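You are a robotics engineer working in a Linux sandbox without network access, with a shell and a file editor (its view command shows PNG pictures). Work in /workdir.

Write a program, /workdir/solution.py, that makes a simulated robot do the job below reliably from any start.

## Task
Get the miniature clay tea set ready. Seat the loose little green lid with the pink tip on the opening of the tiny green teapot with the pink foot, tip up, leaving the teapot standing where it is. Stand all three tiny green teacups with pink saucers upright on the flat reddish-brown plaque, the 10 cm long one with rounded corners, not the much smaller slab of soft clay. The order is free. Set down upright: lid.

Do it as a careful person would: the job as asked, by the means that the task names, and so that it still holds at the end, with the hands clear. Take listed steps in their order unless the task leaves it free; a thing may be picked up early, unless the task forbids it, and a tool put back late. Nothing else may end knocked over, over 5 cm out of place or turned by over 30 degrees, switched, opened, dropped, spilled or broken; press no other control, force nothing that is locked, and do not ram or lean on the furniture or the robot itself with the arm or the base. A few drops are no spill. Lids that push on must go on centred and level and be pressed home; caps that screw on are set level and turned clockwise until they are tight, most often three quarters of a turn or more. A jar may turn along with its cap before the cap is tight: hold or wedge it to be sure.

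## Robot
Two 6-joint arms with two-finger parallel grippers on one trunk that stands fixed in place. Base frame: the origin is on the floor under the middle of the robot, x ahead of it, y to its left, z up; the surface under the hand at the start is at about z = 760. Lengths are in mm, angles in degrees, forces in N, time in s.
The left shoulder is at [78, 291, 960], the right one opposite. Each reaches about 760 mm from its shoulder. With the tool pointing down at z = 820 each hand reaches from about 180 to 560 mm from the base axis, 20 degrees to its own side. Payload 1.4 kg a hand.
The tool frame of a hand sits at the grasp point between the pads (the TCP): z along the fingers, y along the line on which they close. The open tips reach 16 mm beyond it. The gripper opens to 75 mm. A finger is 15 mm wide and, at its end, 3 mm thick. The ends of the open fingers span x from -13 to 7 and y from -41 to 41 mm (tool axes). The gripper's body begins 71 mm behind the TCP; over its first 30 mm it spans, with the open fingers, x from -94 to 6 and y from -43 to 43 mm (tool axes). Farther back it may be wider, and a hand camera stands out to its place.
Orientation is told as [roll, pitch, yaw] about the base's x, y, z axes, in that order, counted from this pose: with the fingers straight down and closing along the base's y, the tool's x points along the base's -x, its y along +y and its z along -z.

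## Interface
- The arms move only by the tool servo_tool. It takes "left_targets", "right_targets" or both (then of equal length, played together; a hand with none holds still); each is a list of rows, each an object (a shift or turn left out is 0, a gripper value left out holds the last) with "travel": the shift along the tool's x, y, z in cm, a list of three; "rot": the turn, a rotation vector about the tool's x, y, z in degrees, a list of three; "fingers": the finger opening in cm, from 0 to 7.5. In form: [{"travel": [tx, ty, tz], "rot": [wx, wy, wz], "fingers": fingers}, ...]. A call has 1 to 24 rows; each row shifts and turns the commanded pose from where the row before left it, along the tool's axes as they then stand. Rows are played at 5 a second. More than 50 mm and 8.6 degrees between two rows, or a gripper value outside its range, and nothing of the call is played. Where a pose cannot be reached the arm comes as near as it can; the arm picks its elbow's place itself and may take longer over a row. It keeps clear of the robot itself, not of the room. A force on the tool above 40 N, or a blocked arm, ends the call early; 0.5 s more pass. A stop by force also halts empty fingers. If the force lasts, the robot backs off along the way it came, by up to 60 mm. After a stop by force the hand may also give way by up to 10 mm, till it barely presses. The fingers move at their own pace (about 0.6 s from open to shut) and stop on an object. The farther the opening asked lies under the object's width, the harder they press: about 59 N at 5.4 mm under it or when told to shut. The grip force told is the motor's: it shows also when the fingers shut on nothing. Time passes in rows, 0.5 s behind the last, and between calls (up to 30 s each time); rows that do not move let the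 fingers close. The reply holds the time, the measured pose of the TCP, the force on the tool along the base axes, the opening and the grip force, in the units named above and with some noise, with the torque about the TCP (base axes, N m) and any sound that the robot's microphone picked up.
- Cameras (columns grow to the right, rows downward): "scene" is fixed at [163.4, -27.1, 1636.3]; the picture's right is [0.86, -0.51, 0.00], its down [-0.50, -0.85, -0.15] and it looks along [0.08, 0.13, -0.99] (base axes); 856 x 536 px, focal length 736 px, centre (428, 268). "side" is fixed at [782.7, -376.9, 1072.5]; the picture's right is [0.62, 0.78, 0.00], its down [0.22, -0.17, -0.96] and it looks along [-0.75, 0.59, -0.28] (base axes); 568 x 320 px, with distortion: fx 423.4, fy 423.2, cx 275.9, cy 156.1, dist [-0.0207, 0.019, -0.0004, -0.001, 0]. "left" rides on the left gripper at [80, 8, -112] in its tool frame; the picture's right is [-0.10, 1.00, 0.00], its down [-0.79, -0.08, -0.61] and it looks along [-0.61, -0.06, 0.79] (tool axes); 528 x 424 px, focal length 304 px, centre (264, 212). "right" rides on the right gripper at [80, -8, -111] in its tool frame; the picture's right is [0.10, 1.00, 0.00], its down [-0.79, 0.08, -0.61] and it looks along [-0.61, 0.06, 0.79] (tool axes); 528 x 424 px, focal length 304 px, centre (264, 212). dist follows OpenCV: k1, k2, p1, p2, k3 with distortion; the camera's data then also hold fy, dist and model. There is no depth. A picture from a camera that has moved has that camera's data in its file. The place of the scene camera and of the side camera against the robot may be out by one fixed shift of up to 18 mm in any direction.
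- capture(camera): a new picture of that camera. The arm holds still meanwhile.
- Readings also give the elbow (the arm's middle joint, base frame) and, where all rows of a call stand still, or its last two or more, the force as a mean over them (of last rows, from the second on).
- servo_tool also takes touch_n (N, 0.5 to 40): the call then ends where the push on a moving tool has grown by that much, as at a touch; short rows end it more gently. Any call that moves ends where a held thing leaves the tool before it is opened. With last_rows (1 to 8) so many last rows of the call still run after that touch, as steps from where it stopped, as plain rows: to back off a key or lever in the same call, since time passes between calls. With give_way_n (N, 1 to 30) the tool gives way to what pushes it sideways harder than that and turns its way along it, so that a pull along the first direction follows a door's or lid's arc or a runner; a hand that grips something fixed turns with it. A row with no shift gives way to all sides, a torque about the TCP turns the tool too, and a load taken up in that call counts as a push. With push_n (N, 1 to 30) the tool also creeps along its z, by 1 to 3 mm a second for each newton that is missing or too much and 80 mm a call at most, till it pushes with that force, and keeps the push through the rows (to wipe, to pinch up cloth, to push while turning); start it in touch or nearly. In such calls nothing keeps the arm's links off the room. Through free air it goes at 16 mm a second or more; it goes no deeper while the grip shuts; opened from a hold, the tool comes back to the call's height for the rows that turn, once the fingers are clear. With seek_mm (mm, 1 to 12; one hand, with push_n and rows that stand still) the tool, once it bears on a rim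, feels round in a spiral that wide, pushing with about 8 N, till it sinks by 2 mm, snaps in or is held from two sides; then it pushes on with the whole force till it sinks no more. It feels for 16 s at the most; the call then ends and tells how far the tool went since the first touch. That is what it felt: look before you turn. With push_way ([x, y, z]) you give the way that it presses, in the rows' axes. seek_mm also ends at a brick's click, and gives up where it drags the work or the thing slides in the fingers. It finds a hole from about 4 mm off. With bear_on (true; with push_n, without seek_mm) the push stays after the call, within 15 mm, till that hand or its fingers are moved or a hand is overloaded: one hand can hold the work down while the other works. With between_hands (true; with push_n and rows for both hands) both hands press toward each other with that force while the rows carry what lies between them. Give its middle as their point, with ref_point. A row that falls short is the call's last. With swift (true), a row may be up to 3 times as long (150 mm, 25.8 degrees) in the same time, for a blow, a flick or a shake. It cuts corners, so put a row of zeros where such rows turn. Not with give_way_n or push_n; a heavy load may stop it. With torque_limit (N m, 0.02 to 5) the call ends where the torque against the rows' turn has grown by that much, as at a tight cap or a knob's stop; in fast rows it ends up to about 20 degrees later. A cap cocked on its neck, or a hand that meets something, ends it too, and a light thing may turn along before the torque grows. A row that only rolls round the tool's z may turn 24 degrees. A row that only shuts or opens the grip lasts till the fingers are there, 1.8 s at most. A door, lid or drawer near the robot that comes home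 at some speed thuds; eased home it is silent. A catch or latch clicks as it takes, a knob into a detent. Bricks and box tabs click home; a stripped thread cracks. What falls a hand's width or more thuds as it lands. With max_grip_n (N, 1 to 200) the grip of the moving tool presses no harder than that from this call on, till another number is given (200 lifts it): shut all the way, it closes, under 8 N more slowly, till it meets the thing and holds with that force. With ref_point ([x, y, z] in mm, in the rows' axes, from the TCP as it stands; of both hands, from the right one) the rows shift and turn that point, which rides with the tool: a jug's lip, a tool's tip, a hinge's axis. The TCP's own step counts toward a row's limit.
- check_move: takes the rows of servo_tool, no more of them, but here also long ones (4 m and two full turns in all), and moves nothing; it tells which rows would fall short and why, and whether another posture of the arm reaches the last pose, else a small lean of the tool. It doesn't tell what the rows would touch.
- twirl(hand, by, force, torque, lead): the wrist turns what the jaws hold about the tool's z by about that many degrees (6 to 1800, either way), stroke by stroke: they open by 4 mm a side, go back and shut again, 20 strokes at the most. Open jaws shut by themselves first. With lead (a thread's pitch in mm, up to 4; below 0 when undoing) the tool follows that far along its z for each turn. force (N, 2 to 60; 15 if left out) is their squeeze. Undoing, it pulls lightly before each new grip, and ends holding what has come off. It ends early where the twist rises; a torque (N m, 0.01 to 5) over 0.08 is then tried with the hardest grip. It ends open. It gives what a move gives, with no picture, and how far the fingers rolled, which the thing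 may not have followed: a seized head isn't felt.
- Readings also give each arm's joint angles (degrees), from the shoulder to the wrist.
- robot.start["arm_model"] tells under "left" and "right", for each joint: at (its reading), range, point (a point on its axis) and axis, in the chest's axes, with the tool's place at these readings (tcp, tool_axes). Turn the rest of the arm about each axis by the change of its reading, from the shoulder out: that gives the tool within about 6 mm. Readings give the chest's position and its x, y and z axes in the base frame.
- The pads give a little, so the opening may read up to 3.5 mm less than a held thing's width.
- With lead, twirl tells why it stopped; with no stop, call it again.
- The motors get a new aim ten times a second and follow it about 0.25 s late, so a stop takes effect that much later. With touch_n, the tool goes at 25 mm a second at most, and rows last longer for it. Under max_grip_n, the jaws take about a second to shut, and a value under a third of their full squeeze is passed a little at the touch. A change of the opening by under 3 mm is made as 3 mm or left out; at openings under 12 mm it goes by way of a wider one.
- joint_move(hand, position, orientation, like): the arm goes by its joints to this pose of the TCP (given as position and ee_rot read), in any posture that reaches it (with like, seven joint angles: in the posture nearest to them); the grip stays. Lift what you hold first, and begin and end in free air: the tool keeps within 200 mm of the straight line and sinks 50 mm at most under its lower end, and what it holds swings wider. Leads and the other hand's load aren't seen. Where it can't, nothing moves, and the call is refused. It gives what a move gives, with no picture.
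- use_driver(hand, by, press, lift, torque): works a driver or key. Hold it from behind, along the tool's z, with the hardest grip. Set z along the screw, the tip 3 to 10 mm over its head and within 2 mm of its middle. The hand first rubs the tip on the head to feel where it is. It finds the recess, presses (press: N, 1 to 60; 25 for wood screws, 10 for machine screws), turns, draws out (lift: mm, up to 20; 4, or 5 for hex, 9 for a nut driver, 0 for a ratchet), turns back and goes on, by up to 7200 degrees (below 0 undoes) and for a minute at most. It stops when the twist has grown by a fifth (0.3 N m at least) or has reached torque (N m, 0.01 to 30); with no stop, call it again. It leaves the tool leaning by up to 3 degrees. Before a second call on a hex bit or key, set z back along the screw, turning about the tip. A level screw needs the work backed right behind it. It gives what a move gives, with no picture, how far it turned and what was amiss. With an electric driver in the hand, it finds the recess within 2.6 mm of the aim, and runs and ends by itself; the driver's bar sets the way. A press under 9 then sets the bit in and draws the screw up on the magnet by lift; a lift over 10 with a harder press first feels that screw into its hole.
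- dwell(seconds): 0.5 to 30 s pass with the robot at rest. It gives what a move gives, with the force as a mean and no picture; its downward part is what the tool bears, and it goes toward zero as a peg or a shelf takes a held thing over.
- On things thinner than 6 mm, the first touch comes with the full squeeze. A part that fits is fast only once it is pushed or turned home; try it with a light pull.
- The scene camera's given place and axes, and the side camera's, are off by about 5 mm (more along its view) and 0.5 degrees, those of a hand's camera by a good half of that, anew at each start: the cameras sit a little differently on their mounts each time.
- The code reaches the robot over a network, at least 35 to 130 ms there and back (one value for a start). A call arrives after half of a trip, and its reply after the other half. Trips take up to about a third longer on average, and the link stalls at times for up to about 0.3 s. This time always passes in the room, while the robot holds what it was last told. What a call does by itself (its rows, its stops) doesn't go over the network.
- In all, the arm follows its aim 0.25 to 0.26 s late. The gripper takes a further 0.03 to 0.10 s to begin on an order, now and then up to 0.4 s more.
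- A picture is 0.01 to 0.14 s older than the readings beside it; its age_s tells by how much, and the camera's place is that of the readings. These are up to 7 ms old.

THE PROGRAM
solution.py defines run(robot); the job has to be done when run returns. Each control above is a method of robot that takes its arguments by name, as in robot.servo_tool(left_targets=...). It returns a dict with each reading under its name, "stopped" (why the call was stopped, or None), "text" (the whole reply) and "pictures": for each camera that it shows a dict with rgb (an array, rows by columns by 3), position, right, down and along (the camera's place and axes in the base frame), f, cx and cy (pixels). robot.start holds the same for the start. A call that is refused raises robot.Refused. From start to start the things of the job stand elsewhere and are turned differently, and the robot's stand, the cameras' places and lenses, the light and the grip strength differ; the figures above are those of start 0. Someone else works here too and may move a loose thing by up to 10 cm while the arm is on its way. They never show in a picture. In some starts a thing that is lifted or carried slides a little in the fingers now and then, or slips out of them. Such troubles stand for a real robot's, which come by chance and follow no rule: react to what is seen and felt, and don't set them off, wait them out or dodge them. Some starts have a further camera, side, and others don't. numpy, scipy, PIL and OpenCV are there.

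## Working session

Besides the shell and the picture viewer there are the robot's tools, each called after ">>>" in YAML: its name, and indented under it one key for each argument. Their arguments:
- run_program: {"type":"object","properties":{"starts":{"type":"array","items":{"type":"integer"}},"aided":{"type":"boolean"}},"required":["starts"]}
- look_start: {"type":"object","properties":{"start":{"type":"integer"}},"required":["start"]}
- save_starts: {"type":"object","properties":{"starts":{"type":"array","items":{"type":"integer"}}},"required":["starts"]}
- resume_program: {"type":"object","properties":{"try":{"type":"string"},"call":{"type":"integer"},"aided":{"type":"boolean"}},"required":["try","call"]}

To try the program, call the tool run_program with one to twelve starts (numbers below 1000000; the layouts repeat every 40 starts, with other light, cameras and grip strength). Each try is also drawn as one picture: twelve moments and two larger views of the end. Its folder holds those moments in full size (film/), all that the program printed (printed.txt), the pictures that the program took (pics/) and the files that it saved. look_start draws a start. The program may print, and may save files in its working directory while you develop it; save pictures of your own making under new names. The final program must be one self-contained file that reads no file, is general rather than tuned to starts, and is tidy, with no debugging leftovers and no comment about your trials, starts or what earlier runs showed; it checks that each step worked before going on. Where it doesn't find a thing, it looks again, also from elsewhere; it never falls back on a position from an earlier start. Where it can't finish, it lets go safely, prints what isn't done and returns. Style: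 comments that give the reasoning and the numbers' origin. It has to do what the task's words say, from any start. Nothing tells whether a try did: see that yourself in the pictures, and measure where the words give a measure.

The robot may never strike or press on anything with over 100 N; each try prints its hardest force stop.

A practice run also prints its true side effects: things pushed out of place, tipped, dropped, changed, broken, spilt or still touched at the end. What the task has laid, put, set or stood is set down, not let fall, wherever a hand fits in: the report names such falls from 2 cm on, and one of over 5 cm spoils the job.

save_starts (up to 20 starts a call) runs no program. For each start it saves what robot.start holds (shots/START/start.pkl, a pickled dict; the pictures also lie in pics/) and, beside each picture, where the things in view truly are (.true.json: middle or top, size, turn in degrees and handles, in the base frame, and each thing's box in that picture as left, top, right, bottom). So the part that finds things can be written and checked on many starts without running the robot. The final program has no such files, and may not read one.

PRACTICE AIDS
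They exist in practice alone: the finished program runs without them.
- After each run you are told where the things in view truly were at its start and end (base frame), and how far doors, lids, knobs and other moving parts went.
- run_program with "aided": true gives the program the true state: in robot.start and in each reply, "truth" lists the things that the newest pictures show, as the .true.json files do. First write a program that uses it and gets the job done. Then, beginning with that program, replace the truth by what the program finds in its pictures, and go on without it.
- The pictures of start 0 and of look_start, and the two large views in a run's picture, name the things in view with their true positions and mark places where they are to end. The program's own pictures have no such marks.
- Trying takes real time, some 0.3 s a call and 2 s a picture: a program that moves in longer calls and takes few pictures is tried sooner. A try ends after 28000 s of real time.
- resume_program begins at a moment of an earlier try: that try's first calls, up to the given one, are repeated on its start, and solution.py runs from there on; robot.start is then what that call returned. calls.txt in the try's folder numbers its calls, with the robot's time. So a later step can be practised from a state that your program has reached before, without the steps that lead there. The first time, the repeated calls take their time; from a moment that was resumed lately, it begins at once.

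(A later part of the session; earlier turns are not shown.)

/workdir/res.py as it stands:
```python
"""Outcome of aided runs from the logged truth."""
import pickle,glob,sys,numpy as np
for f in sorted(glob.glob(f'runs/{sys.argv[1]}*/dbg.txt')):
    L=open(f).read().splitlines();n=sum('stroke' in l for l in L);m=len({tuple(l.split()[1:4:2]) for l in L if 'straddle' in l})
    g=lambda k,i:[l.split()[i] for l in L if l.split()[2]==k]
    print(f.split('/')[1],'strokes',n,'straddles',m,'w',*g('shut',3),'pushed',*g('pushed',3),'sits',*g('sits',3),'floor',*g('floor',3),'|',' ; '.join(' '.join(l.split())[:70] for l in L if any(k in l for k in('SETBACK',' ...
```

```bash
cd /workdir && python res.py 024; grep -h -e stroke -e pushed runs/024*/dbg.txt | cut -c1-90
```

```text
024_start40 strokes 3 straddles 7 w 10.60 9.80 9.40 9.80 pushed -2.16 sits 0.51 floor 1.12 0.82 1.46 | 
024_start44 strokes 2 straddles 12 w 10.60 9.30 9.30 9.90 pushed -1.44 sits 2.19 2.19 2.28 2.18 floor 3.94 4.39 3.46 | 22 83 tilt teapot lid [565.0, 166.0, 787.0] 28 ; 22 85 tilt teapot lid [565.0, 166.0, 787.0] 27
024_start55 strokes 3 straddles 10 w 10.80 9.70 9.40 9.40 pushed -2.70 sits 0.96 floor 2.37 3.95 3.46 | 
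024_start70 strokes 2 straddles 12 w 10.50 9.40 10.30 1.90 9.70 pushed -1.53 sits 0.48 floor 1.33 1.63 1.91 1.81 | 18 63 tilt teapot lid [601.0, 293.0, 808.0] 13 ; 19 66 tilt teapot lid [595.0, 301.0, 792.0] 13 ; 20 70 tilt teapot lid [589.0, 301.0, 789.0] 13 ; 21 74 tilt teapot lid [586.0, 298.0, 788.0] 13 ; 22 75 tilt teapot lid [587.0, 298.0, 788.0] 13 ; 45 252 SETBACK the grip is 1.9 mm wide
 21    70 stroke 0 [1.1  1.91] [3.12 2.1  0.  ] 9.87 [381.01 164.9  758.99]
 22    74 stroke 1 [0. 0.] [-0.42  0.73  0.21] 9.79 [381.42 164.35 758.99]
 23    78 stroke 2 [ 0.  -0.1] [ 0.91 -0.23 -2.26] 7.26 [381.41 164.66 758.99]
 23    79 pushed -2.16 [-0.32  0.07  3.06]
 21    76 stroke 0 [-2.13 -0.57] [0.89 1.08 0.  ] 8.17 [566.77 157.45 766.23]
 22    80 stroke 1 [0. 0.] [-0.73 -0.14 -1.67] 4.39 [566.71 157.89 766.23]
 22    81 pushed -1.44 [-0.43 -0.01  3.52]
 20    62 stroke 0 [1.34 1.75] [3.09 0.98 0.  ] 9.35 [435.62 167.29 760.26]
 21    66 stroke 1 [0. 0.] [-0.21  0.94 -0.06] 10.24 [435.4  167.13 760.26]
 22    69 stroke 2 [ 0.  -0.1] [-0.26 -0.29 -2.4 ] 7.63 [435.47 167.44 760.26]
 22    70 pushed -2.70 [ 1.8  -0.3   2.75]
 21    70 stroke 0 [0.29 2.18] [3.56 2.03 0.  ] 5.59 [583.91 297.92 763.4 ]
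 22    74 stroke 1 [0. 0.] [ 0.6  -0.82 -1.16] 1.95 [584.19 297.93 763.4 ]
 22    75 pushed -1.53 [-0.89  0.1   3.34]
```

```bash
cd /workdir && cat build.sh && wc -l src/*.py && cat src/50_job.py
```

```text
cd /workdir
cat src/10_vision.py src/20_fit.py src/30_find.py src/40_arm.py src/5*.py > core.py
cat core.py src/dev_wrap.py > solution.py
echo 'def dbg(*a):print(*a)' >> core.py
python -c "import solution"
  149 src/10_vision.py
  178 src/20_fit.py
   90 src/30_find.py
  220 src/40_arm.py
  452 src/50_job.py
   20 src/dev_close.py
   46 src/dev_collect.py
   25 src/dev_creep.py
   45 src/dev_cups.py
   86 src/dev_exp.py
   22 src/dev_joint.py
   20 src/dev_probe.py
   29 src/dev_prof.py
   37 src/dev_wrap.py
 1419 total


HOVER = np.array([15.0, 0.0, 110.0])
FIRST_STATIONS = [(x, y) for y in (-150, 150) for x in (260, 370, 480)]
MORE_STATIONS = [(x, y) for y in (-320, -10, 10, 320) for x in (230, 320, 420, 530)]
GAP = 24.0
SQUEEZE = 20
EMPTY = 0.8
SPOTS = np.array([(-28, 9, 0), (0, -9, 0), (28, 9, 0), (-28, -12, 0), (0, 12, 0), (28, -12, 0)], float)
HAND = np.array([(x, side * (GAP / 2 + thick), 16 - d) for d, thick in ((10, 8), (25, 12), (40, 18), (55, 26), (70, 34), (87, 36))
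                 for side in (-1, 0, 1) for x in np.linspace(9, -8 - 1.05 * d, 2 + d // 25)]) - TIP
Load = namedtuple('Load', 'foot axes width origin')


class Job:
    def __init__(self, robot):
        self.robot = robot
        self.arms = [Arm(robot, 'left'), Arm(robot, 'right')]
        self.arm = None
        self.views = []
        self.leads = []
        self.plaque = None
        self.load = None

    def take(self, arm):
        """Makes this the arm at work, with the other one out of its way."""
        if arm is not self.arm:
            for other in self.arms:
                if other is not arm:
                    other.park()
            self.arm = arm
        if not arm.calibrated and self.plaque:
            self.calibrate()

    def calibrate(self):
        arm = self.arm
        arm.calibrated = True
        for height in (110, 80):
            arm.fly(self.plaque[0] + [20, 0, height], fingers=75)
            picture = arm.look().picture
            camera, share = fit_mount(picture, arm.camera_axes, arm.camera_told, arm.width)
            if share > 0.6:
                arm.camera = camera
            view = arm.view_of(picture)
            plaque = find_plaque(view, self.plaque[0], 150)
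            if plaque:
                self.plaque = plaque
                _, _, tilt, share = fit_slab(view, PLAQUE, *plaque, tilt_weight=0.05)
                if share > 0.55:
                    arm.lean -= arm.heading(arm.tcp, arm.read_axes).T @ turn_of(tilt)
        dbg('calibrated', arm.name, arm.lean, share)  # dev

    def observe(self, point):
        """Looks down at a point from a safe height, and notes all that is seen."""
        tip = np.r_[point[:2], TABLE] + HOVER
        order = sorted(self.arms, key=lambda arm: (abs(arm.bearing(tip)) > 75, arm is not self.arm))
        self.take(next((arm for arm in order if arm.easy_axes(tip, most=27) is not None), order[0]))
        self.arm.fly(tip)
        return self.note_view(self.arm.look())

    def note_view(self, view):
        centre = view.at_height(view.centre - (0, 60), TABLE)
        view.plaque, view.things = find_plaque(view, centre, 220), []
        for thing in find_things(view, centre, 220):
            if thing.kind == 'cup':
                raised = level(view, thing.foot, CUP_RIM, TABLE + 6)
                if self.over_plaque(raised, view.plaque, 9) if view.plaque else is_on_red(view, thing.foot):
                    thing = Thing('placed cup', thing.score, raised)
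            view.things.append(thing)
        self.leads = view.things + [lead for lead in self.leads if all(apart(lead.foot, thing.foot) > 15 for thing in view.things)]
        self.plaque = view.plaque or self.plaque
        self.views.append(view)
        return view

    def visit(self, station):
        self.take(self.arms[int(station[1] < 0)])
        tip = np.r_[station, CRUISE + 10]
        if self.arm.easy_axes(tip) is not None:
            self.arm.fly(tip, fingers=75)
            self.note_view(self.arm.look())

    def survey(self):
        middle = np.array([400, 0, TABLE])
        self.plaque = find_plaque(View(self.robot.start['pictures']['scene']), middle, 350)
        if not self.plaque:
            for arm in self.arms:
                arm.park()
            self.plaque = find_plaque(View(self.robot.capture(camera='scene')['pictures']['scene']), middle, 350)
        for station in FIRST_STATIONS:
            self.visit(station)

    def search(self, found, near):
        """Looks from one station after the other, the nearest first, until found() holds."""
        for station in sorted(FIRST_STATIONS + MORE_STATIONS, key=lambda s: np.hypot(*(near[:2] - s))):
            if found():
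                break
            self.visit(station)
        return found()

    def lead_on(self, kinds, near=np.array([400, 0, TABLE])):
        """The likeliest place of a thing of these kinds."""
        leads = self.search(lambda: [lead for lead in self.leads if lead.kind in kinds], near)
        if not leads:
            raise Setback('no %s is to be seen' % kinds[0])
        return max(leads, key=lambda lead: lead.score)

    def locate(self, *kinds):
        """Brings a hand over a thing of these kinds.  Returns the view and the thing."""
        lead = self.lead_on(kinds)
        for _ in range(8):
            self.leads = [other for other in self.leads if other.kind not in kinds or apart(other.foot, lead.foot) > 25]
            view = self.observe(lead.foot)
            near = [thing for thing in view.things if thing.kind in kinds and apart(thing.foot, lead.foot) < 35]
            if near:
                return view, min(near, key=lambda thing: apart(thing.foot, lead.foot))
            lead = self.lead_on(kinds, lead.foot)
        raise Setback('no %s is where it seemed to be' % kinds[0])

    def crowding(self, points):
        """How many of these points no picture has shown to be free."""
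        points = points[points[:, 2] < TABLE + 100]
        for view in self.views[-12:]:
            free = view.values('open', points) > 0
            if view.plaque:
                free |= self.over_plaque(view.at_height(view.project(points), TABLE + 6), view.plaque, 0)
            points = points[~free]
        return len(points)

    @staticmethod
    def over_plaque(points, plaque, margin):
        return (abs((points - plaque[0]) @ turn([0, 0, plaque[1]]))[..., :2] < np.array([50, 35]) - margin).all(-1)

    def plan(self, arms, source, target, grip_cost=lambda yaw: 0.0, usual_lean=8):
        """The arm and the tool's axes at both ends of a transfer.  The lean is the same at both ends."""
        def best_yaw(arm, lean, tip, extra):
            options = [(np.inf, 0)]
            for yaw in np.arange(-105, 106, 7.5):
                axes = tool_axes(0, -lean, yaw)
                if arm.reaches(tip, axes) and arm.reaches(tip + 35 * UP, axes):
                    cost = ((yaw - arm.bearing(tip)) / 60) ** 2 + arm.strain(tip, axes) + extra(yaw)
                    options.append((cost + 0.3 * self.crowding(tip + HAND @ axes.T) if len(arms) == 1 else cost, yaw))
            return min(options)

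        options = []
        for arm in arms:
            for lean in (-8, -4, 0, 4, 8, 12, 16, 20, 25, 30):
                (a, first), (b, second) = best_yaw(arm, lean, source, grip_cost), best_yaw(arm, lean, target, lambda yaw: 0)
                stretch = sum((arm.bearing(point) / 70) ** 4 for point in (source, target))
                options.append((a + b + ((lean - 4) / usual_lean) ** 2 + stretch + (arm is not self.arm), arm.side, lean, first, second))
        cost, side, lean, first, second = min(options)
        dbg('plan', len(arms), side, cost, lean, first, second)  # dev
        if cost == np.inf:
            raise Setback('out of reach')
        return self.arms[side < 0], tool_axes(0, -lean, first), tool_axes(0, -lean, second)

    def close_look(self, kind, foot, within):
        view = self.arm.look()
        near = [thing.foot for thing in find_things(view, foot, within) if thing.kind == kind]
        if not near:
            raise Setback('the %s is no longer there' % kind)
        return view, min(near, key=lambda other: apart(other, foot))

    def fit(self, view, shape, foot, least=0.35, **options):
        foot, share = fit_round(view, shape, foot, **options)
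        if share < least:
            raise Setback('the outline does not fit (%.2f)' % share)
        return foot

    def straddle(self, find, foot, heights, shift=np.zeros(3)):
        """Sets the open fingertips on both sides of a thing whose floor is known.  heights are the least,
        the wanted and the greatest height of their edge at the thing's axis."""
        def height():
            return (arm.tip - foot) @ arm.axes[:, 2] / arm.axes[2, 2]

        def in_place():
            dbg('straddle', count, arm.tip - foot - shift, height())  # dev
            return apart(arm.tip, foot + shift) < 2.5 and least < height() < greatest

        arm = self.arm
        least, wanted, greatest = heights
        end, aim_axes = arm.aim_for(foot + shift + (wanted + 0.5) * UP), arm.aim_axes
        for count in range(10):
            lag = arm.stroke(end, aim_axes, 22)
            if lag > 14:
                raise Setback('something is in the way of the fingers')
            above = height() - wanted - 0.5
            for _ in range(6):
                if height() > wanted + 0.3 and apart(arm.tip, foot + shift) < 3:
                    arm.nudge(-0.7 * UP)
            arm.relax()
            if count % 3 == 0 or in_place():
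                view = arm.look()
                foot = find(view, foot)
                if in_place():
                    return view, foot
            end = end + max(0.4, 0.9 / (1 + count / 2)) * np.r_[(foot + shift - arm.tip)[:2], -above]
        raise Setback('the fingers do not get into place')

    def shut_on(self, foot, least, most):
        arm = self.arm
        arm.grip(0, SQUEEZE)
        dbg('shut', arm.width, arm.tip - foot)  # dev
        if not least < arm.width < most:
            width = arm.width
            arm.grip(20)
            raise Setback('the grip is %.1f mm wide' % width)
        self.load = Load(arm.axes.T @ (foot - arm.tip), arm.axes.T, arm.width, (foot, arm.axes))

    @property
    def held(self):
        """The foot of the thing in the hand."""
        return self.arm.tip + self.arm.axes @ self.load.foot

    def check_hold(self):
        if self.arm.width < EMPTY:
            raise Setback('it slipped out')

    def carry(self, foot, axes):
        """Carries the load, low, until its foot is at that point."""
        arm = self.arm
        tip = foot - axes @ self.load.foot
        if not arm.reaches(tip, axes):
            raise Setback('out of reach')
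        arm.nudge((foot[2] + 5 - self.held[2]) * UP, step=8)
        self.check_hold()
        arm.go(tip, axes, step=15, rest=1)
        self.check_hold()

    def set_down(self, foot):
        self.arm.touch(self.arm.tip + foot - self.held)
        self.let_go()

    def let_go(self):
        arm = self.arm
        arm.grip(max(arm.width + 8, 14))
        self.load = None
        arm.nudge(36 * UP, step=6)

    def recover(self):
        """Puts back what the hand still holds, and lifts the hand clear."""
        arm = self.arm
        if self.load and arm.width > EMPTY:
            foot, axes = self.load.origin
            self.carry(foot + 34 * UP, axes)
            self.set_down(foot)
        self.load = None
        if arm.tip[2] < TABLE + 45:
            arm.relax()
            arm.nudge(35 * UP, step=8)

    def feel_floor(self, spot):
        """Height of the surface at a bare spot, felt with shut fingers."""
        arm = self.arm
        arm.nudge(spot + 28 * UP - arm.tip, step=8)
        arm.touch(spot)
        floor = arm.floor
        dbg('floor', floor - spot[2])  # dev
        arm.nudge(34 * UP, step=8)
        return floor

    def pick_cup(self, foot, axes, gap, shift, on_tray):
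        def find(view, foot):
            return level(view, self.fit(view, CUP, foot, 0.2, fixed_range=True), CUP_RIM, foot[2])

        arm = self.arm
        arm.fly(foot + 55 * UP, axes, fingers=0)
        view, foot = self.close_look('cup', foot + 4 * on_tray * UP, 25)
        spot = bare_spot(view, 'wood' if on_tray else 'plain', 0.6, foot, 13)
        if spot is None:
            raise Setback('there is no bare spot near the cup')
        foot = level(view, foot, CUP_RIM, self.feel_floor(spot))
        arm.nudge(foot + 30 * UP - arm.tip, step=8, fingers=gap, rest=1)
        view, foot = self.close_look('cup', foot, 15)
        view, foot = self.straddle(find, find(view, foot), (4.0, 5.5, 7.6), shift)
        self.shut_on(foot, 6, 17)

    def move_cup(self, placed):
        centre, yaw = self.plaque
        spots = centre + SPOTS @ turn([0, 0, yaw]).T
        spot = spots[np.argmax([min([30] + [apart(spot, foot) for foot in placed]) for spot in spots])] + 6 * UP
        arm = self.plan(self.arms, self.lead_on(['cup']).foot + 8 * UP, spot + 6 * UP)[0]
        if arm is not self.arm:
            self.take(arm)
            spot = spot + self.look_at_plaque().plaque[0] - centre
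        view, cup = self.locate('cup')
        handle = handle_direction(view, cup.foot)
        normal, gap = nearest_wall(view, cup.foot)
        beside, inside = 0 < gap < 20, -19 < gap <= 0

        def grip_cost(yaw):
            ahead, across, _ = normal @ turn([0, 0, yaw])
            return 5 * np.sin(np.radians(yaw - handle)) ** 4 + (100 * beside + 2 * inside) * across ** 2 - beside * ahead

        _, pick, place = self.plan([self.arm], cup.foot + 8 * UP, spot + 6 * UP, grip_cost)
        dbg('cup', cup.foot, handle, normal, gap)  # dev
        wide = abs(turn([0, 0, handle])[:, 0] @ pick[:, 1]) > 0.6
        self.pick_cup(cup.foot, pick, 26 if wide else 20, 2 * beside * normal, gap <= 0)
        self.leads = [lead for lead in self.leads if apart(lead.foot, cup.foot) > 20]
        self.carry(spot + 26 * UP - 14 * unit(place[:, 0] * [1, 1, 0]), place)
        spot = bare_spot(self.arm.look(), 'is red', 0.17, spot, 15)
        if spot is None:
            raise Setback('the plaque is no longer there')
        dbg('spot', spot - self.held)  # dev
        self.carry(spot + 20 * UP, place)
        self.set_down(spot)

    def look_at_plaque(self):
        if not self.plaque or not self.observe(self.plaque[0]).plaque:
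            near, self.plaque = self.plaque[0] if self.plaque else np.array([400, 0, TABLE]), None
            if not self.search(lambda: self.plaque, near) or not self.observe(self.plaque[0]).plaque:
                raise Setback('the plaque is not to be seen')
        return self.views[-1]

    def do_cups(self):
        placed = [thing.foot for thing in self.look_at_plaque().things if thing.kind == 'placed cup']
        dbg('placed', len(placed))  # dev
        if len(placed) >= 3:
            return True
        self.move_cup(placed)
        return False

    def tip_offset(self, view, foot, up=UP):
        """How far (px) the lid's pink tip shows from where it would on a lid with this foot and axis."""
        point = foot + LID_TIP * up
        uv, strength = spot(view, 'pink', point, 4, 1.5)
        return uv - view.project(point), strength

    def pick_lid(self, foot, axes):
        def find(view, foot):
            return level(view, self.fit(view, LID, foot), LID['anchor'], foot[2])

        arm = self.arm
        arm.fly(foot + 42 * UP, axes, fingers=GAP)
        view, foot = self.close_look('lid', foot, 25)
        foot = self.fit(view, LID, foot)
        arm.nudge(foot + 22 * UP - arm.tip, step=5)
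        view, foot = self.close_look('lid', foot, 12)
        foot = self.fit(view, LID, foot)
        arm.touch(foot + UP)
        view = arm.look()
        foot = find(view, level(view, foot, LID['anchor'], arm.floor))
        view, foot = self.straddle(find, foot, (2.5, 3.1, 3.6))
        self.lid_tip = self.tip_offset(view, foot)[0]
        self.shut_on(foot, 10.2, 11.8)
        view = arm.look()
        uv = view.project(foot + LID_TIP * UP) + self.tip_offset(view, foot)[0] - self.lid_tip
        foot = view.at_height(uv, foot[2] + LID_TIP) - LID_TIP * UP
        self.load = self.load._replace(foot=arm.axes.T @ (foot - arm.tip))

    def look_past_lid(self):
        """A view in which the lid in the hand is marked as hiding what is behind it."""
        self.check_hold()
        view = self.arm.look()
        axes = self.arm.axes @ self.load.axes
        offset, strength = self.tip_offset(view, self.held, axes[:, 2])
        slide = (offset - self.lid_tip) / view.scale(self.held)
        dbg('slide', slide, strength, self.arm.width)  # dev
        view.cover(self.held + LID['parts'][0][1] @ axes.T, mask=view.hidden)
        return view

    def seat_lid(self, pot, axes):
        arm = self.arm
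        ahead, across, mouth = unit(-axes[:, 0] * [1, 1, 0]), axes[:, 1], MOUTH_HEIGHT * UP
        for _ in range(3):
            self.carry(pot + mouth + 10 * ahead + 17 * UP, axes)
            view = self.look_past_lid()
            pots = [thing.foot for thing in find_things(view, pot, 130) if thing.kind == 'pot']
            if not pots:
                raise Setback('the teapot is no longer there')
            shift, pot = apart(pot, pots[0]), pots[0]
            if shift < 15:
                break
        pot = self.fit(view, POT, pot)
        end, aim_axes = pot + mouth + 8 * ahead + 6 * UP + arm.tcp - self.held, arm.aim_axes
        arm.stroke(end, aim_axes, 22)
        view = self.look_past_lid()
        pot = self.fit(view, POT, pot)
        pot = self.fit(view, MOUTH, pot, fixed_range=True, search=0)
        shape = imprint(view, POT, pot)
        goal = 2.2 * across
        end = end + pot + mouth + goal - self.held - 4.4 * UP
        grid = np.c_[np.mgrid[-2:2.01:0.1, -2:2.01:0.1].reshape(2, -1).T, np.zeros(41 * 41)]
        belief = np.exp(-(grid ** 2).sum(1) / (2 * 0.6 ** 2))
        lip_felt = False
        for count in range(16):
            lag = arm.stroke(end, aim_axes, 24)
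            view = self.look_past_lid()
            seen = self.fit(view, shape, pot, fixed_range=True)
            resting = level(view, seen, MOUTH_HEIGHT, self.held[2] - MOUTH_HEIGHT)
            if not lip_felt and 1.2 < apart(self.held, resting) < 4.5:
                lip_felt = True
                end = end + (resting - pot) * UP
                pot = resting
            pot = level(view, seen, MOUTH_HEIGHT, pot[2])
            offset = self.held - pot - mouth
            dbg('stroke', count, goal[:2], offset, lag, pot)  # dev
            if np.hypot(*offset[:2]) < 1.8:
                if offset[2] < -0.4:
                    arm.nudge(-2 * UP)
                    dbg('pushed', self.held[2] - pot[2] - MOUTH_HEIGHT, self.load.foot)  # dev
                if self.held[2] - pot[2] - MOUTH_HEIGHT < -0.9:
                    arm.relax()
                    return self.let_go()
            belief *= 1 - 0.7 * np.exp(-((grid - offset)[:, :2] ** 2).sum(1) / (2 * 0.4 ** 2))
            miss = (goal - offset) * [1, 1, 0]
            aim = grid[belief.argmax()] if lip_felt else goal
            end, goal = end + aim - goal + (0.7 if count < 2 else 0.5) * miss, aim
        raise Setback('the lid does not go in')

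    def lid_sits(self, view, foot):
        foot = self.fit(view, CLOSED_POT, foot, fixed_range=True) + SEAT * UP
        off = np.linalg.norm(self.tip_offset(view, foot)[0]) / view.scale(foot)
        dbg('sits', off)  # dev
        return off < 1.9

    def do_lid(self):
        view, pot = self.locate('pot')
        if np.median(view.values('dark', circle(pot.foot + MOUTH_HEIGHT * UP, 2))) < -70:
            return self.lid_sits(view, pot.foot)
        arm = self.plan(self.arms, self.lead_on(['lid']).foot + 3 * UP, pot.foot + 25 * UP, usual_lean=5)[0]
        if arm is not self.arm:
            self.take(arm)
            pot = self.locate('pot')[1]
        lid = self.locate('lid')[1]
        _, pick, place = self.plan([self.arm], lid.foot + 3 * UP, pot.foot + 25 * UP, usual_lean=5)
        self.pick_lid(lid.foot, pick)
        self.seat_lid(pot.foot, place)
        return False

    def persist(self, task, tries):
        """Repeats a task until it tells that it is done."""
        for _ in range(tries):
            try:
                if task():
                    return True
            except Setback as setback:
                dbg('SETBACK', setback)  # dev
                try:
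                    self.recover()
                except Setback:
                    pass
        return False


def run(robot):
    job = Job(robot)
    job.survey()
    lid = job.persist(job.do_lid, 5)
    cups = job.persist(job.do_cups, 8)
    for arm in job.arms:
        arm.park()
    print('lid', lid, 'cups', cups)
```

```bash
cd /workdir && cat src/40_arm.py && cat src/dev_wrap.py
```

```text
TIP = np.array([1.2, 0.0, 16.0])
FINGER_TIP = np.array([(x, y, z) for x, z, t in ((6.5, 16, 2.7), (-4.2, 16, 2.7), (6.5, -4, 6.3), (-22.5, -4, 6.3))
                       for y in (0, t)])
BODY = np.array([(x, y, z) for x in (-94, 8) for y in (-45, 45) for z in (-69, -100)])
CAMERA_BOX = np.array([(x, y, z) for x in (60, 100) for y in (-25, 25) for z in (-92, -130)])
PEDESTAL = (175, 897)
FINGER_ROOT = np.r_[FINGER_TIP[4:], [(6.5, 0, -71), (6.5, 38, -71), (-94, 0, -71), (-94, 38, -71)]]


TABLE = 760.0
CRUISE = TABLE + 125
TRAIL = np.array([0.8, 1.2, 3.3])


class Setback(Exception):
    """A step did not work out.  The hand is put in order and the task is taken up anew."""


def angle_about(axis, a, b):
    return np.degrees(np.arctan2(np.cross(a, b) @ axis, a @ b - (a @ axis) * (b @ axis)))


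class Arm:
    def __init__(self, robot, name):
        self.robot, self.name = robot, name
        self.note(robot.start)
        self.aim, self.aim_axes = self.tcp.copy(), self.read_axes.copy()
        model = robot.start['arm_model'][name]
        used = [k for k, (low, high) in enumerate(model['range']) if high > low]
        self.at, self.limits = np.array(model['at'])[used], np.array(model['range'])[used]
        chest = np.array(robot.start['chest position'])
        self.pivots, self.joint_axes = np.array(model['point'])[used] + chest, unit(np.array(model['axis'])[used])
        self.model_axes = np.array(model['tool_axes']).T
        self.model_wrist = self.pivots[4] + self.joint_axes[4] * ((self.pivots[5] - self.pivots[4]) @ self.joint_axes[4])
        self.wrist = self.model_axes.T @ (self.model_wrist - model['tcp'] - chest)
        picture = robot.start['pictures'][name]
        self.camera_axes = np.array([picture[k] for k in ('right', 'down', 'along')]) @ self.read_axes
        self.camera_told = self.read_axes.T @ (picture['position'] - self.tcp)
        self.camera = self.camera_told.copy()
        self.lean = np.zeros(3)
        self.side = 1 if name == 'left' else -1
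        self.calibrated = False

    def note(self, reply):
        self.tcp = np.array(reply[self.name + '_position'], float)
        self.read_axes = tool_axes(*reply[self.name + '_ee_rot'])
        self.width = reply[self.name + '_width']

    def heading(self, tcp, axes):
        d = tcp + axes @ self.wrist - self.pivots[0]
        return turn([0, 0, np.degrees(np.arctan2(d[1], d[0]))])

    def error(self, tcp, axes):
        return turn(self.heading(tcp, axes) @ self.lean)

    @property
    def axes(self):
        return self.error(self.tcp, self.read_axes) @ self.read_axes

    @property
    def tip(self):
        return self.tcp + self.axes @ TIP

    @property
    def floor(self):
        """Height of the fingertips' lowest corner."""
        corners = np.array([(x, y * (self.width / 2 + 1), 0) for x in (-5.3, 5.3) for y in (-1, 1)])
        return (self.tip + corners @ self.axes.T)[:, 2].min()

    def joints(self, tip, axes):
        """Joint angles for a pose, or None where the arm is too short."""
        a, p = self.joint_axes, self.pivots
        wrist = tip + axes @ (self.wrist - TIP)
        base = angle_about(a[0], self.model_wrist - p[0], wrist - p[0])
        back = turn(-base * a[0])
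        wrist, axes = p[0] + back @ (wrist - p[0]), back @ axes
        pitch = angle_about(a[1], self.model_wrist - p[3], axes[:, 2])
        reach = wrist - turn(pitch * a[1]) @ (self.model_wrist - p[3]) - p[1]
        upper, fore = p[2] - p[1], p[3] - p[2]
        cosine = (reach @ reach - upper @ upper - fore @ fore) / (2 * np.linalg.norm(upper) * np.linalg.norm(fore))
        if abs(cosine) > 1:
            return None
        elbow = np.degrees(np.arccos(cosine)) - angle_about(a[1], upper, fore)
        shoulder = angle_about(a[1], upper + turn(elbow * a[1]) @ fore, reach)
        axes = turn(-pitch * a[1]) @ axes
        roll = angle_about(a[4], self.model_axes[:, 2], axes[:, 2])
        spin = angle_about(a[5], self.model_axes[:, 0], turn(-roll * a[4]) @ axes[:, 0])
        return self.at + [base, shoulder, elbow, pitch - shoulder - elbow, roll, spin]

    def strain(self, tip, axes):
        """Infinite for a pose that is out of reach; otherwise it grows as the elbow straightens."""
        camera = tip + (CAMERA_BOX - TIP) @ axes.T
        if ((camera[:, 0] < PEDESTAL[0]) & (camera[:, 2] < PEDESTAL[1])).any():
            return np.inf
        angles = self.joints(tip, self.error(tip - axes @ TIP, axes).T @ axes)
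        if angles is None or ((angles < self.limits[:, 0] + 4) | (angles > self.limits[:, 1] - 4)).any():
            return np.inf
        return (max(0, 72 - angles[2]) / 12) ** 2

    def reaches(self, tip, axes):
        return self.strain(tip, axes) < np.inf

    def bearing(self, point):
        return np.degrees(np.arctan2(*(point - self.pivots[0])[1::-1]))

    def easy_axes(self, tip, yaw=0.0, most=39):
        """Tool axes with the least lean in which the arm reaches a point, or None."""
        across = turn([0, 0, self.bearing(tip)])[:, 1]
        for lean in sorted(range(-12, most + 1, 3), key=abs):
            axes = turn(-lean * across) @ tool_axes(0, 0, yaw)
            if self.reaches(tip, axes):
                return axes
        return None

    def rows_to(self, aim, aim_axes, step):
        """Rows from the commanded pose to another.  The robot keeps only 0.1 mm and 0.1 degrees of a row,
        so the rows are rounded here and each makes up for the one before."""
        start, start_axes = self.aim, self.aim_axes
        spin = turn_of(start_axes.T @ aim_axes)
        count = max(1, int(np.ceil(max(np.linalg.norm(aim - start) / step, np.linalg.norm(spin) / 7))))
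        rows = []
        for share in np.arange(1, count + 1) / count:
            travel = np.round(self.aim_axes.T @ (start + share * (aim - start) - self.aim) / 10, 2)
            rot = np.round(turn_of(self.aim_axes.T @ start_axes @ turn(share * spin)), 1)
            self.aim, self.aim_axes = self.aim + self.aim_axes @ travel * 10, self.aim_axes @ turn(rot)
            rows.append({'travel': travel.tolist(), 'rot': rot.tolist()})
        return rows

    def play(self, rows, **options):
        for k in range(0, len(rows), 24):
            reply = self.robot.servo_tool(**{self.name + '_targets': rows[k:k + 24]}, **options)
            self.note(reply)
            if reply['stopped'] or np.linalg.norm(self.tcp - self.aim) > 28:
                dbg('STOP', reply['stopped'], self.tcp - self.aim)  # dev
                self.aim, self.aim_axes = self.tcp.copy(), self.read_axes.copy()
                raise Setback(reply['stopped'] or 'the arm fell short')
        return reply

    def send(self, aim, aim_axes, step=25.0, fingers=None, rest=0, **options):
        rows = self.rows_to(aim, aim_axes, step) + [{} for _ in range(rest)]
        if fingers is not None:
            rows[0]['fingers'] = fingers / 10
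        return self.play(rows, **options)

    def aim_for(self, tip):
        """The command at which a stroke through free air leaves the fingertips at that point."""
        return self.tcp + tip - self.tip - self.heading(self.tcp, self.read_axes) @ TRAIL

    def stroke(self, end, aim_axes, height):
        """Comes down to the commanded point end from that much above it, always the same way.
        Returns how far above the command the tool has stayed."""
        across = self.heading(self.tcp, self.read_axes)[:, 1]
        top = end + height * UP
        rows = self.rows_to(np.r_[self.aim[:2], top[2]], self.aim_axes, 40)
        for point, pace in ((top + 7 * across, 8), (top, 2.5), (end, 2.5)):
            rows += self.rows_to(point, aim_axes, pace)
        self.play(rows)
        return self.tcp[2] - self.aim[2]

    def relax(self):
        """Takes the pull off the joints, or they would creep while the fingers move."""
        self.send(self.tcp, self.read_axes, rest=1)

    def go(self, tip, axes, **options):
        tcp = tip - axes @ TIP
        return self.send(tcp, self.error(tcp, axes).T @ axes, **options)

    def fly(self, tip, axes=None, **options):
        """Goes to a point; to a distant one by way of the cruising height."""
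        axes = self.easy_axes(tip) if axes is None else axes
        if axes is None:
            raise Setback('out of reach')
        if apart(tip, self.tip) > 30:
            for point, pose in ((self.tip, self.axes), (tip, axes)):
                high = np.r_[point[:2], CRUISE]
                pose = self.easy_axes(high, np.degrees(np.arctan2(-pose[0, 1], pose[1, 1])))
                if point[2] < CRUISE - 20 and pose is not None:
                    self.go(high, pose, step=35, **options)
        self.go(tip, axes, step=35 if tip[2] > CRUISE - 20 else 20, rest=1, **options)

    def park(self):
        home = np.array([330, 360 * self.side, TABLE + 200])
        if apart(self.tip, home) > 30:
            self.fly(home)

    def touch(self, tip):
        """Goes down until the tool is held up, which is expected with the fingertips at that point."""
        lag = min(6, self.stroke(self.aim_for(tip + 5 * UP), self.aim_axes, 15))
        for _ in range(8):
            before = self.tcp[2]
            self.nudge(-2.5 * UP)
            if self.tcp[2] - self.aim[2] > lag + 5 and before - self.tcp[2] < 0.6:
                dbg('touch', self.tip - tip, lag, self.tcp[2] - self.aim[2])  # dev
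                return self.relax()
        raise Setback('nothing to touch')

    def nudge(self, shift, step=2.5, **options):
        return self.send(self.aim + shift, self.aim_axes, step=step, **options)

    def grip(self, width, force=None):
        return self.send(self.aim, self.aim_axes, fingers=width, rest=3, **({'max_grip_n': force} if force else {}))

    def look(self):
        picture = self.robot.capture(camera=self.name)['pictures'][self.name]
        self.read_axes = np.array([picture[k] for k in ('right', 'down', 'along')]).T @ self.camera_axes
        self.tcp = picture['position'] - self.read_axes @ self.camera_told
        return self.view_of(picture)

    def view_of(self, picture):
        """A picture just taken as a view, with what the gripper hides marked."""
        tcp, axes = self.tcp, self.axes
        view = View(picture, tcp + axes @ self.camera, self.camera_axes @ axes.T)
        view.picture = picture
        for side in (1, -1):
            for piece in (FINGER_TIP, FINGER_ROOT):
                view.cover(tcp + ((piece + [0, self.width / 2, 0]) * [1, side, 1]) @ axes.T, mask=view.hidden)
        view.cover(tcp + BODY @ axes.T, mask=view.hidden)
        return view


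import pickle, traceback, sys
np.set_printoptions(precision=2, suppress=True, linewidth=200)
LOG, LINES, LAST, SEEN = [], [], {}, {}
def dbg(*a):
    LINES.append('%3d %5.0f ' % (len(LOG), LAST.get('time_s', 0)) + ' '.join('%.2f' % x if isinstance(x, (float, np.floating)) else str(x) for x in a))
class Spy:
    def __init__(self, robot): self.r = robot
    def __getattr__(self, k):
        f = getattr(self.r, k)
        if k not in ('capture', 'servo_tool'): return f
        def g(**kw):
            r = f(**kw); LAST.update(r)
            for t in r.get('truth', []):
                if ('teacup' in t['name'] or 'teapot' in t['name']) and t.get('tilt', 0) > 9:
                    s = (t['name'][5:15], t['centre'], t['tilt'])
                    if s != SEEN.get(t['name']): SEEN[t['name']] = s; dbg('   tilt', *s)
            for key in r:
                if 'sound' in key and r[key]: dbg('   sound', r[key])
            return r
        return g
_look, _run = Arm.look, run
def look(self):
    v = _look(self)
    LOG.append(dict(tag=sys._getframe(1).f_code.co_name, picture=v.picture, position=v.position, axes=v.axes, tool=self.axes, tip=self.tip,
                    hidden=v.hidden.copy(), width=self.width, truth=LAST.get('truth', []), arm=self.name))
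    return v
Arm.look = look
def run(robot):
    try:
        _run(Spy(robot))
    except Exception:
        print(traceback.format_exc()[-600:])
    finally:
        pickle.dump(LOG, open('log.pkl', 'wb')); open('dbg.txt', 'w').write('\n'.join(LINES) + '\n')
        print(len(LOG), 'pictures;', '; '.join(l[18:60] for l in LINES if 'SETBACK' in l))
```

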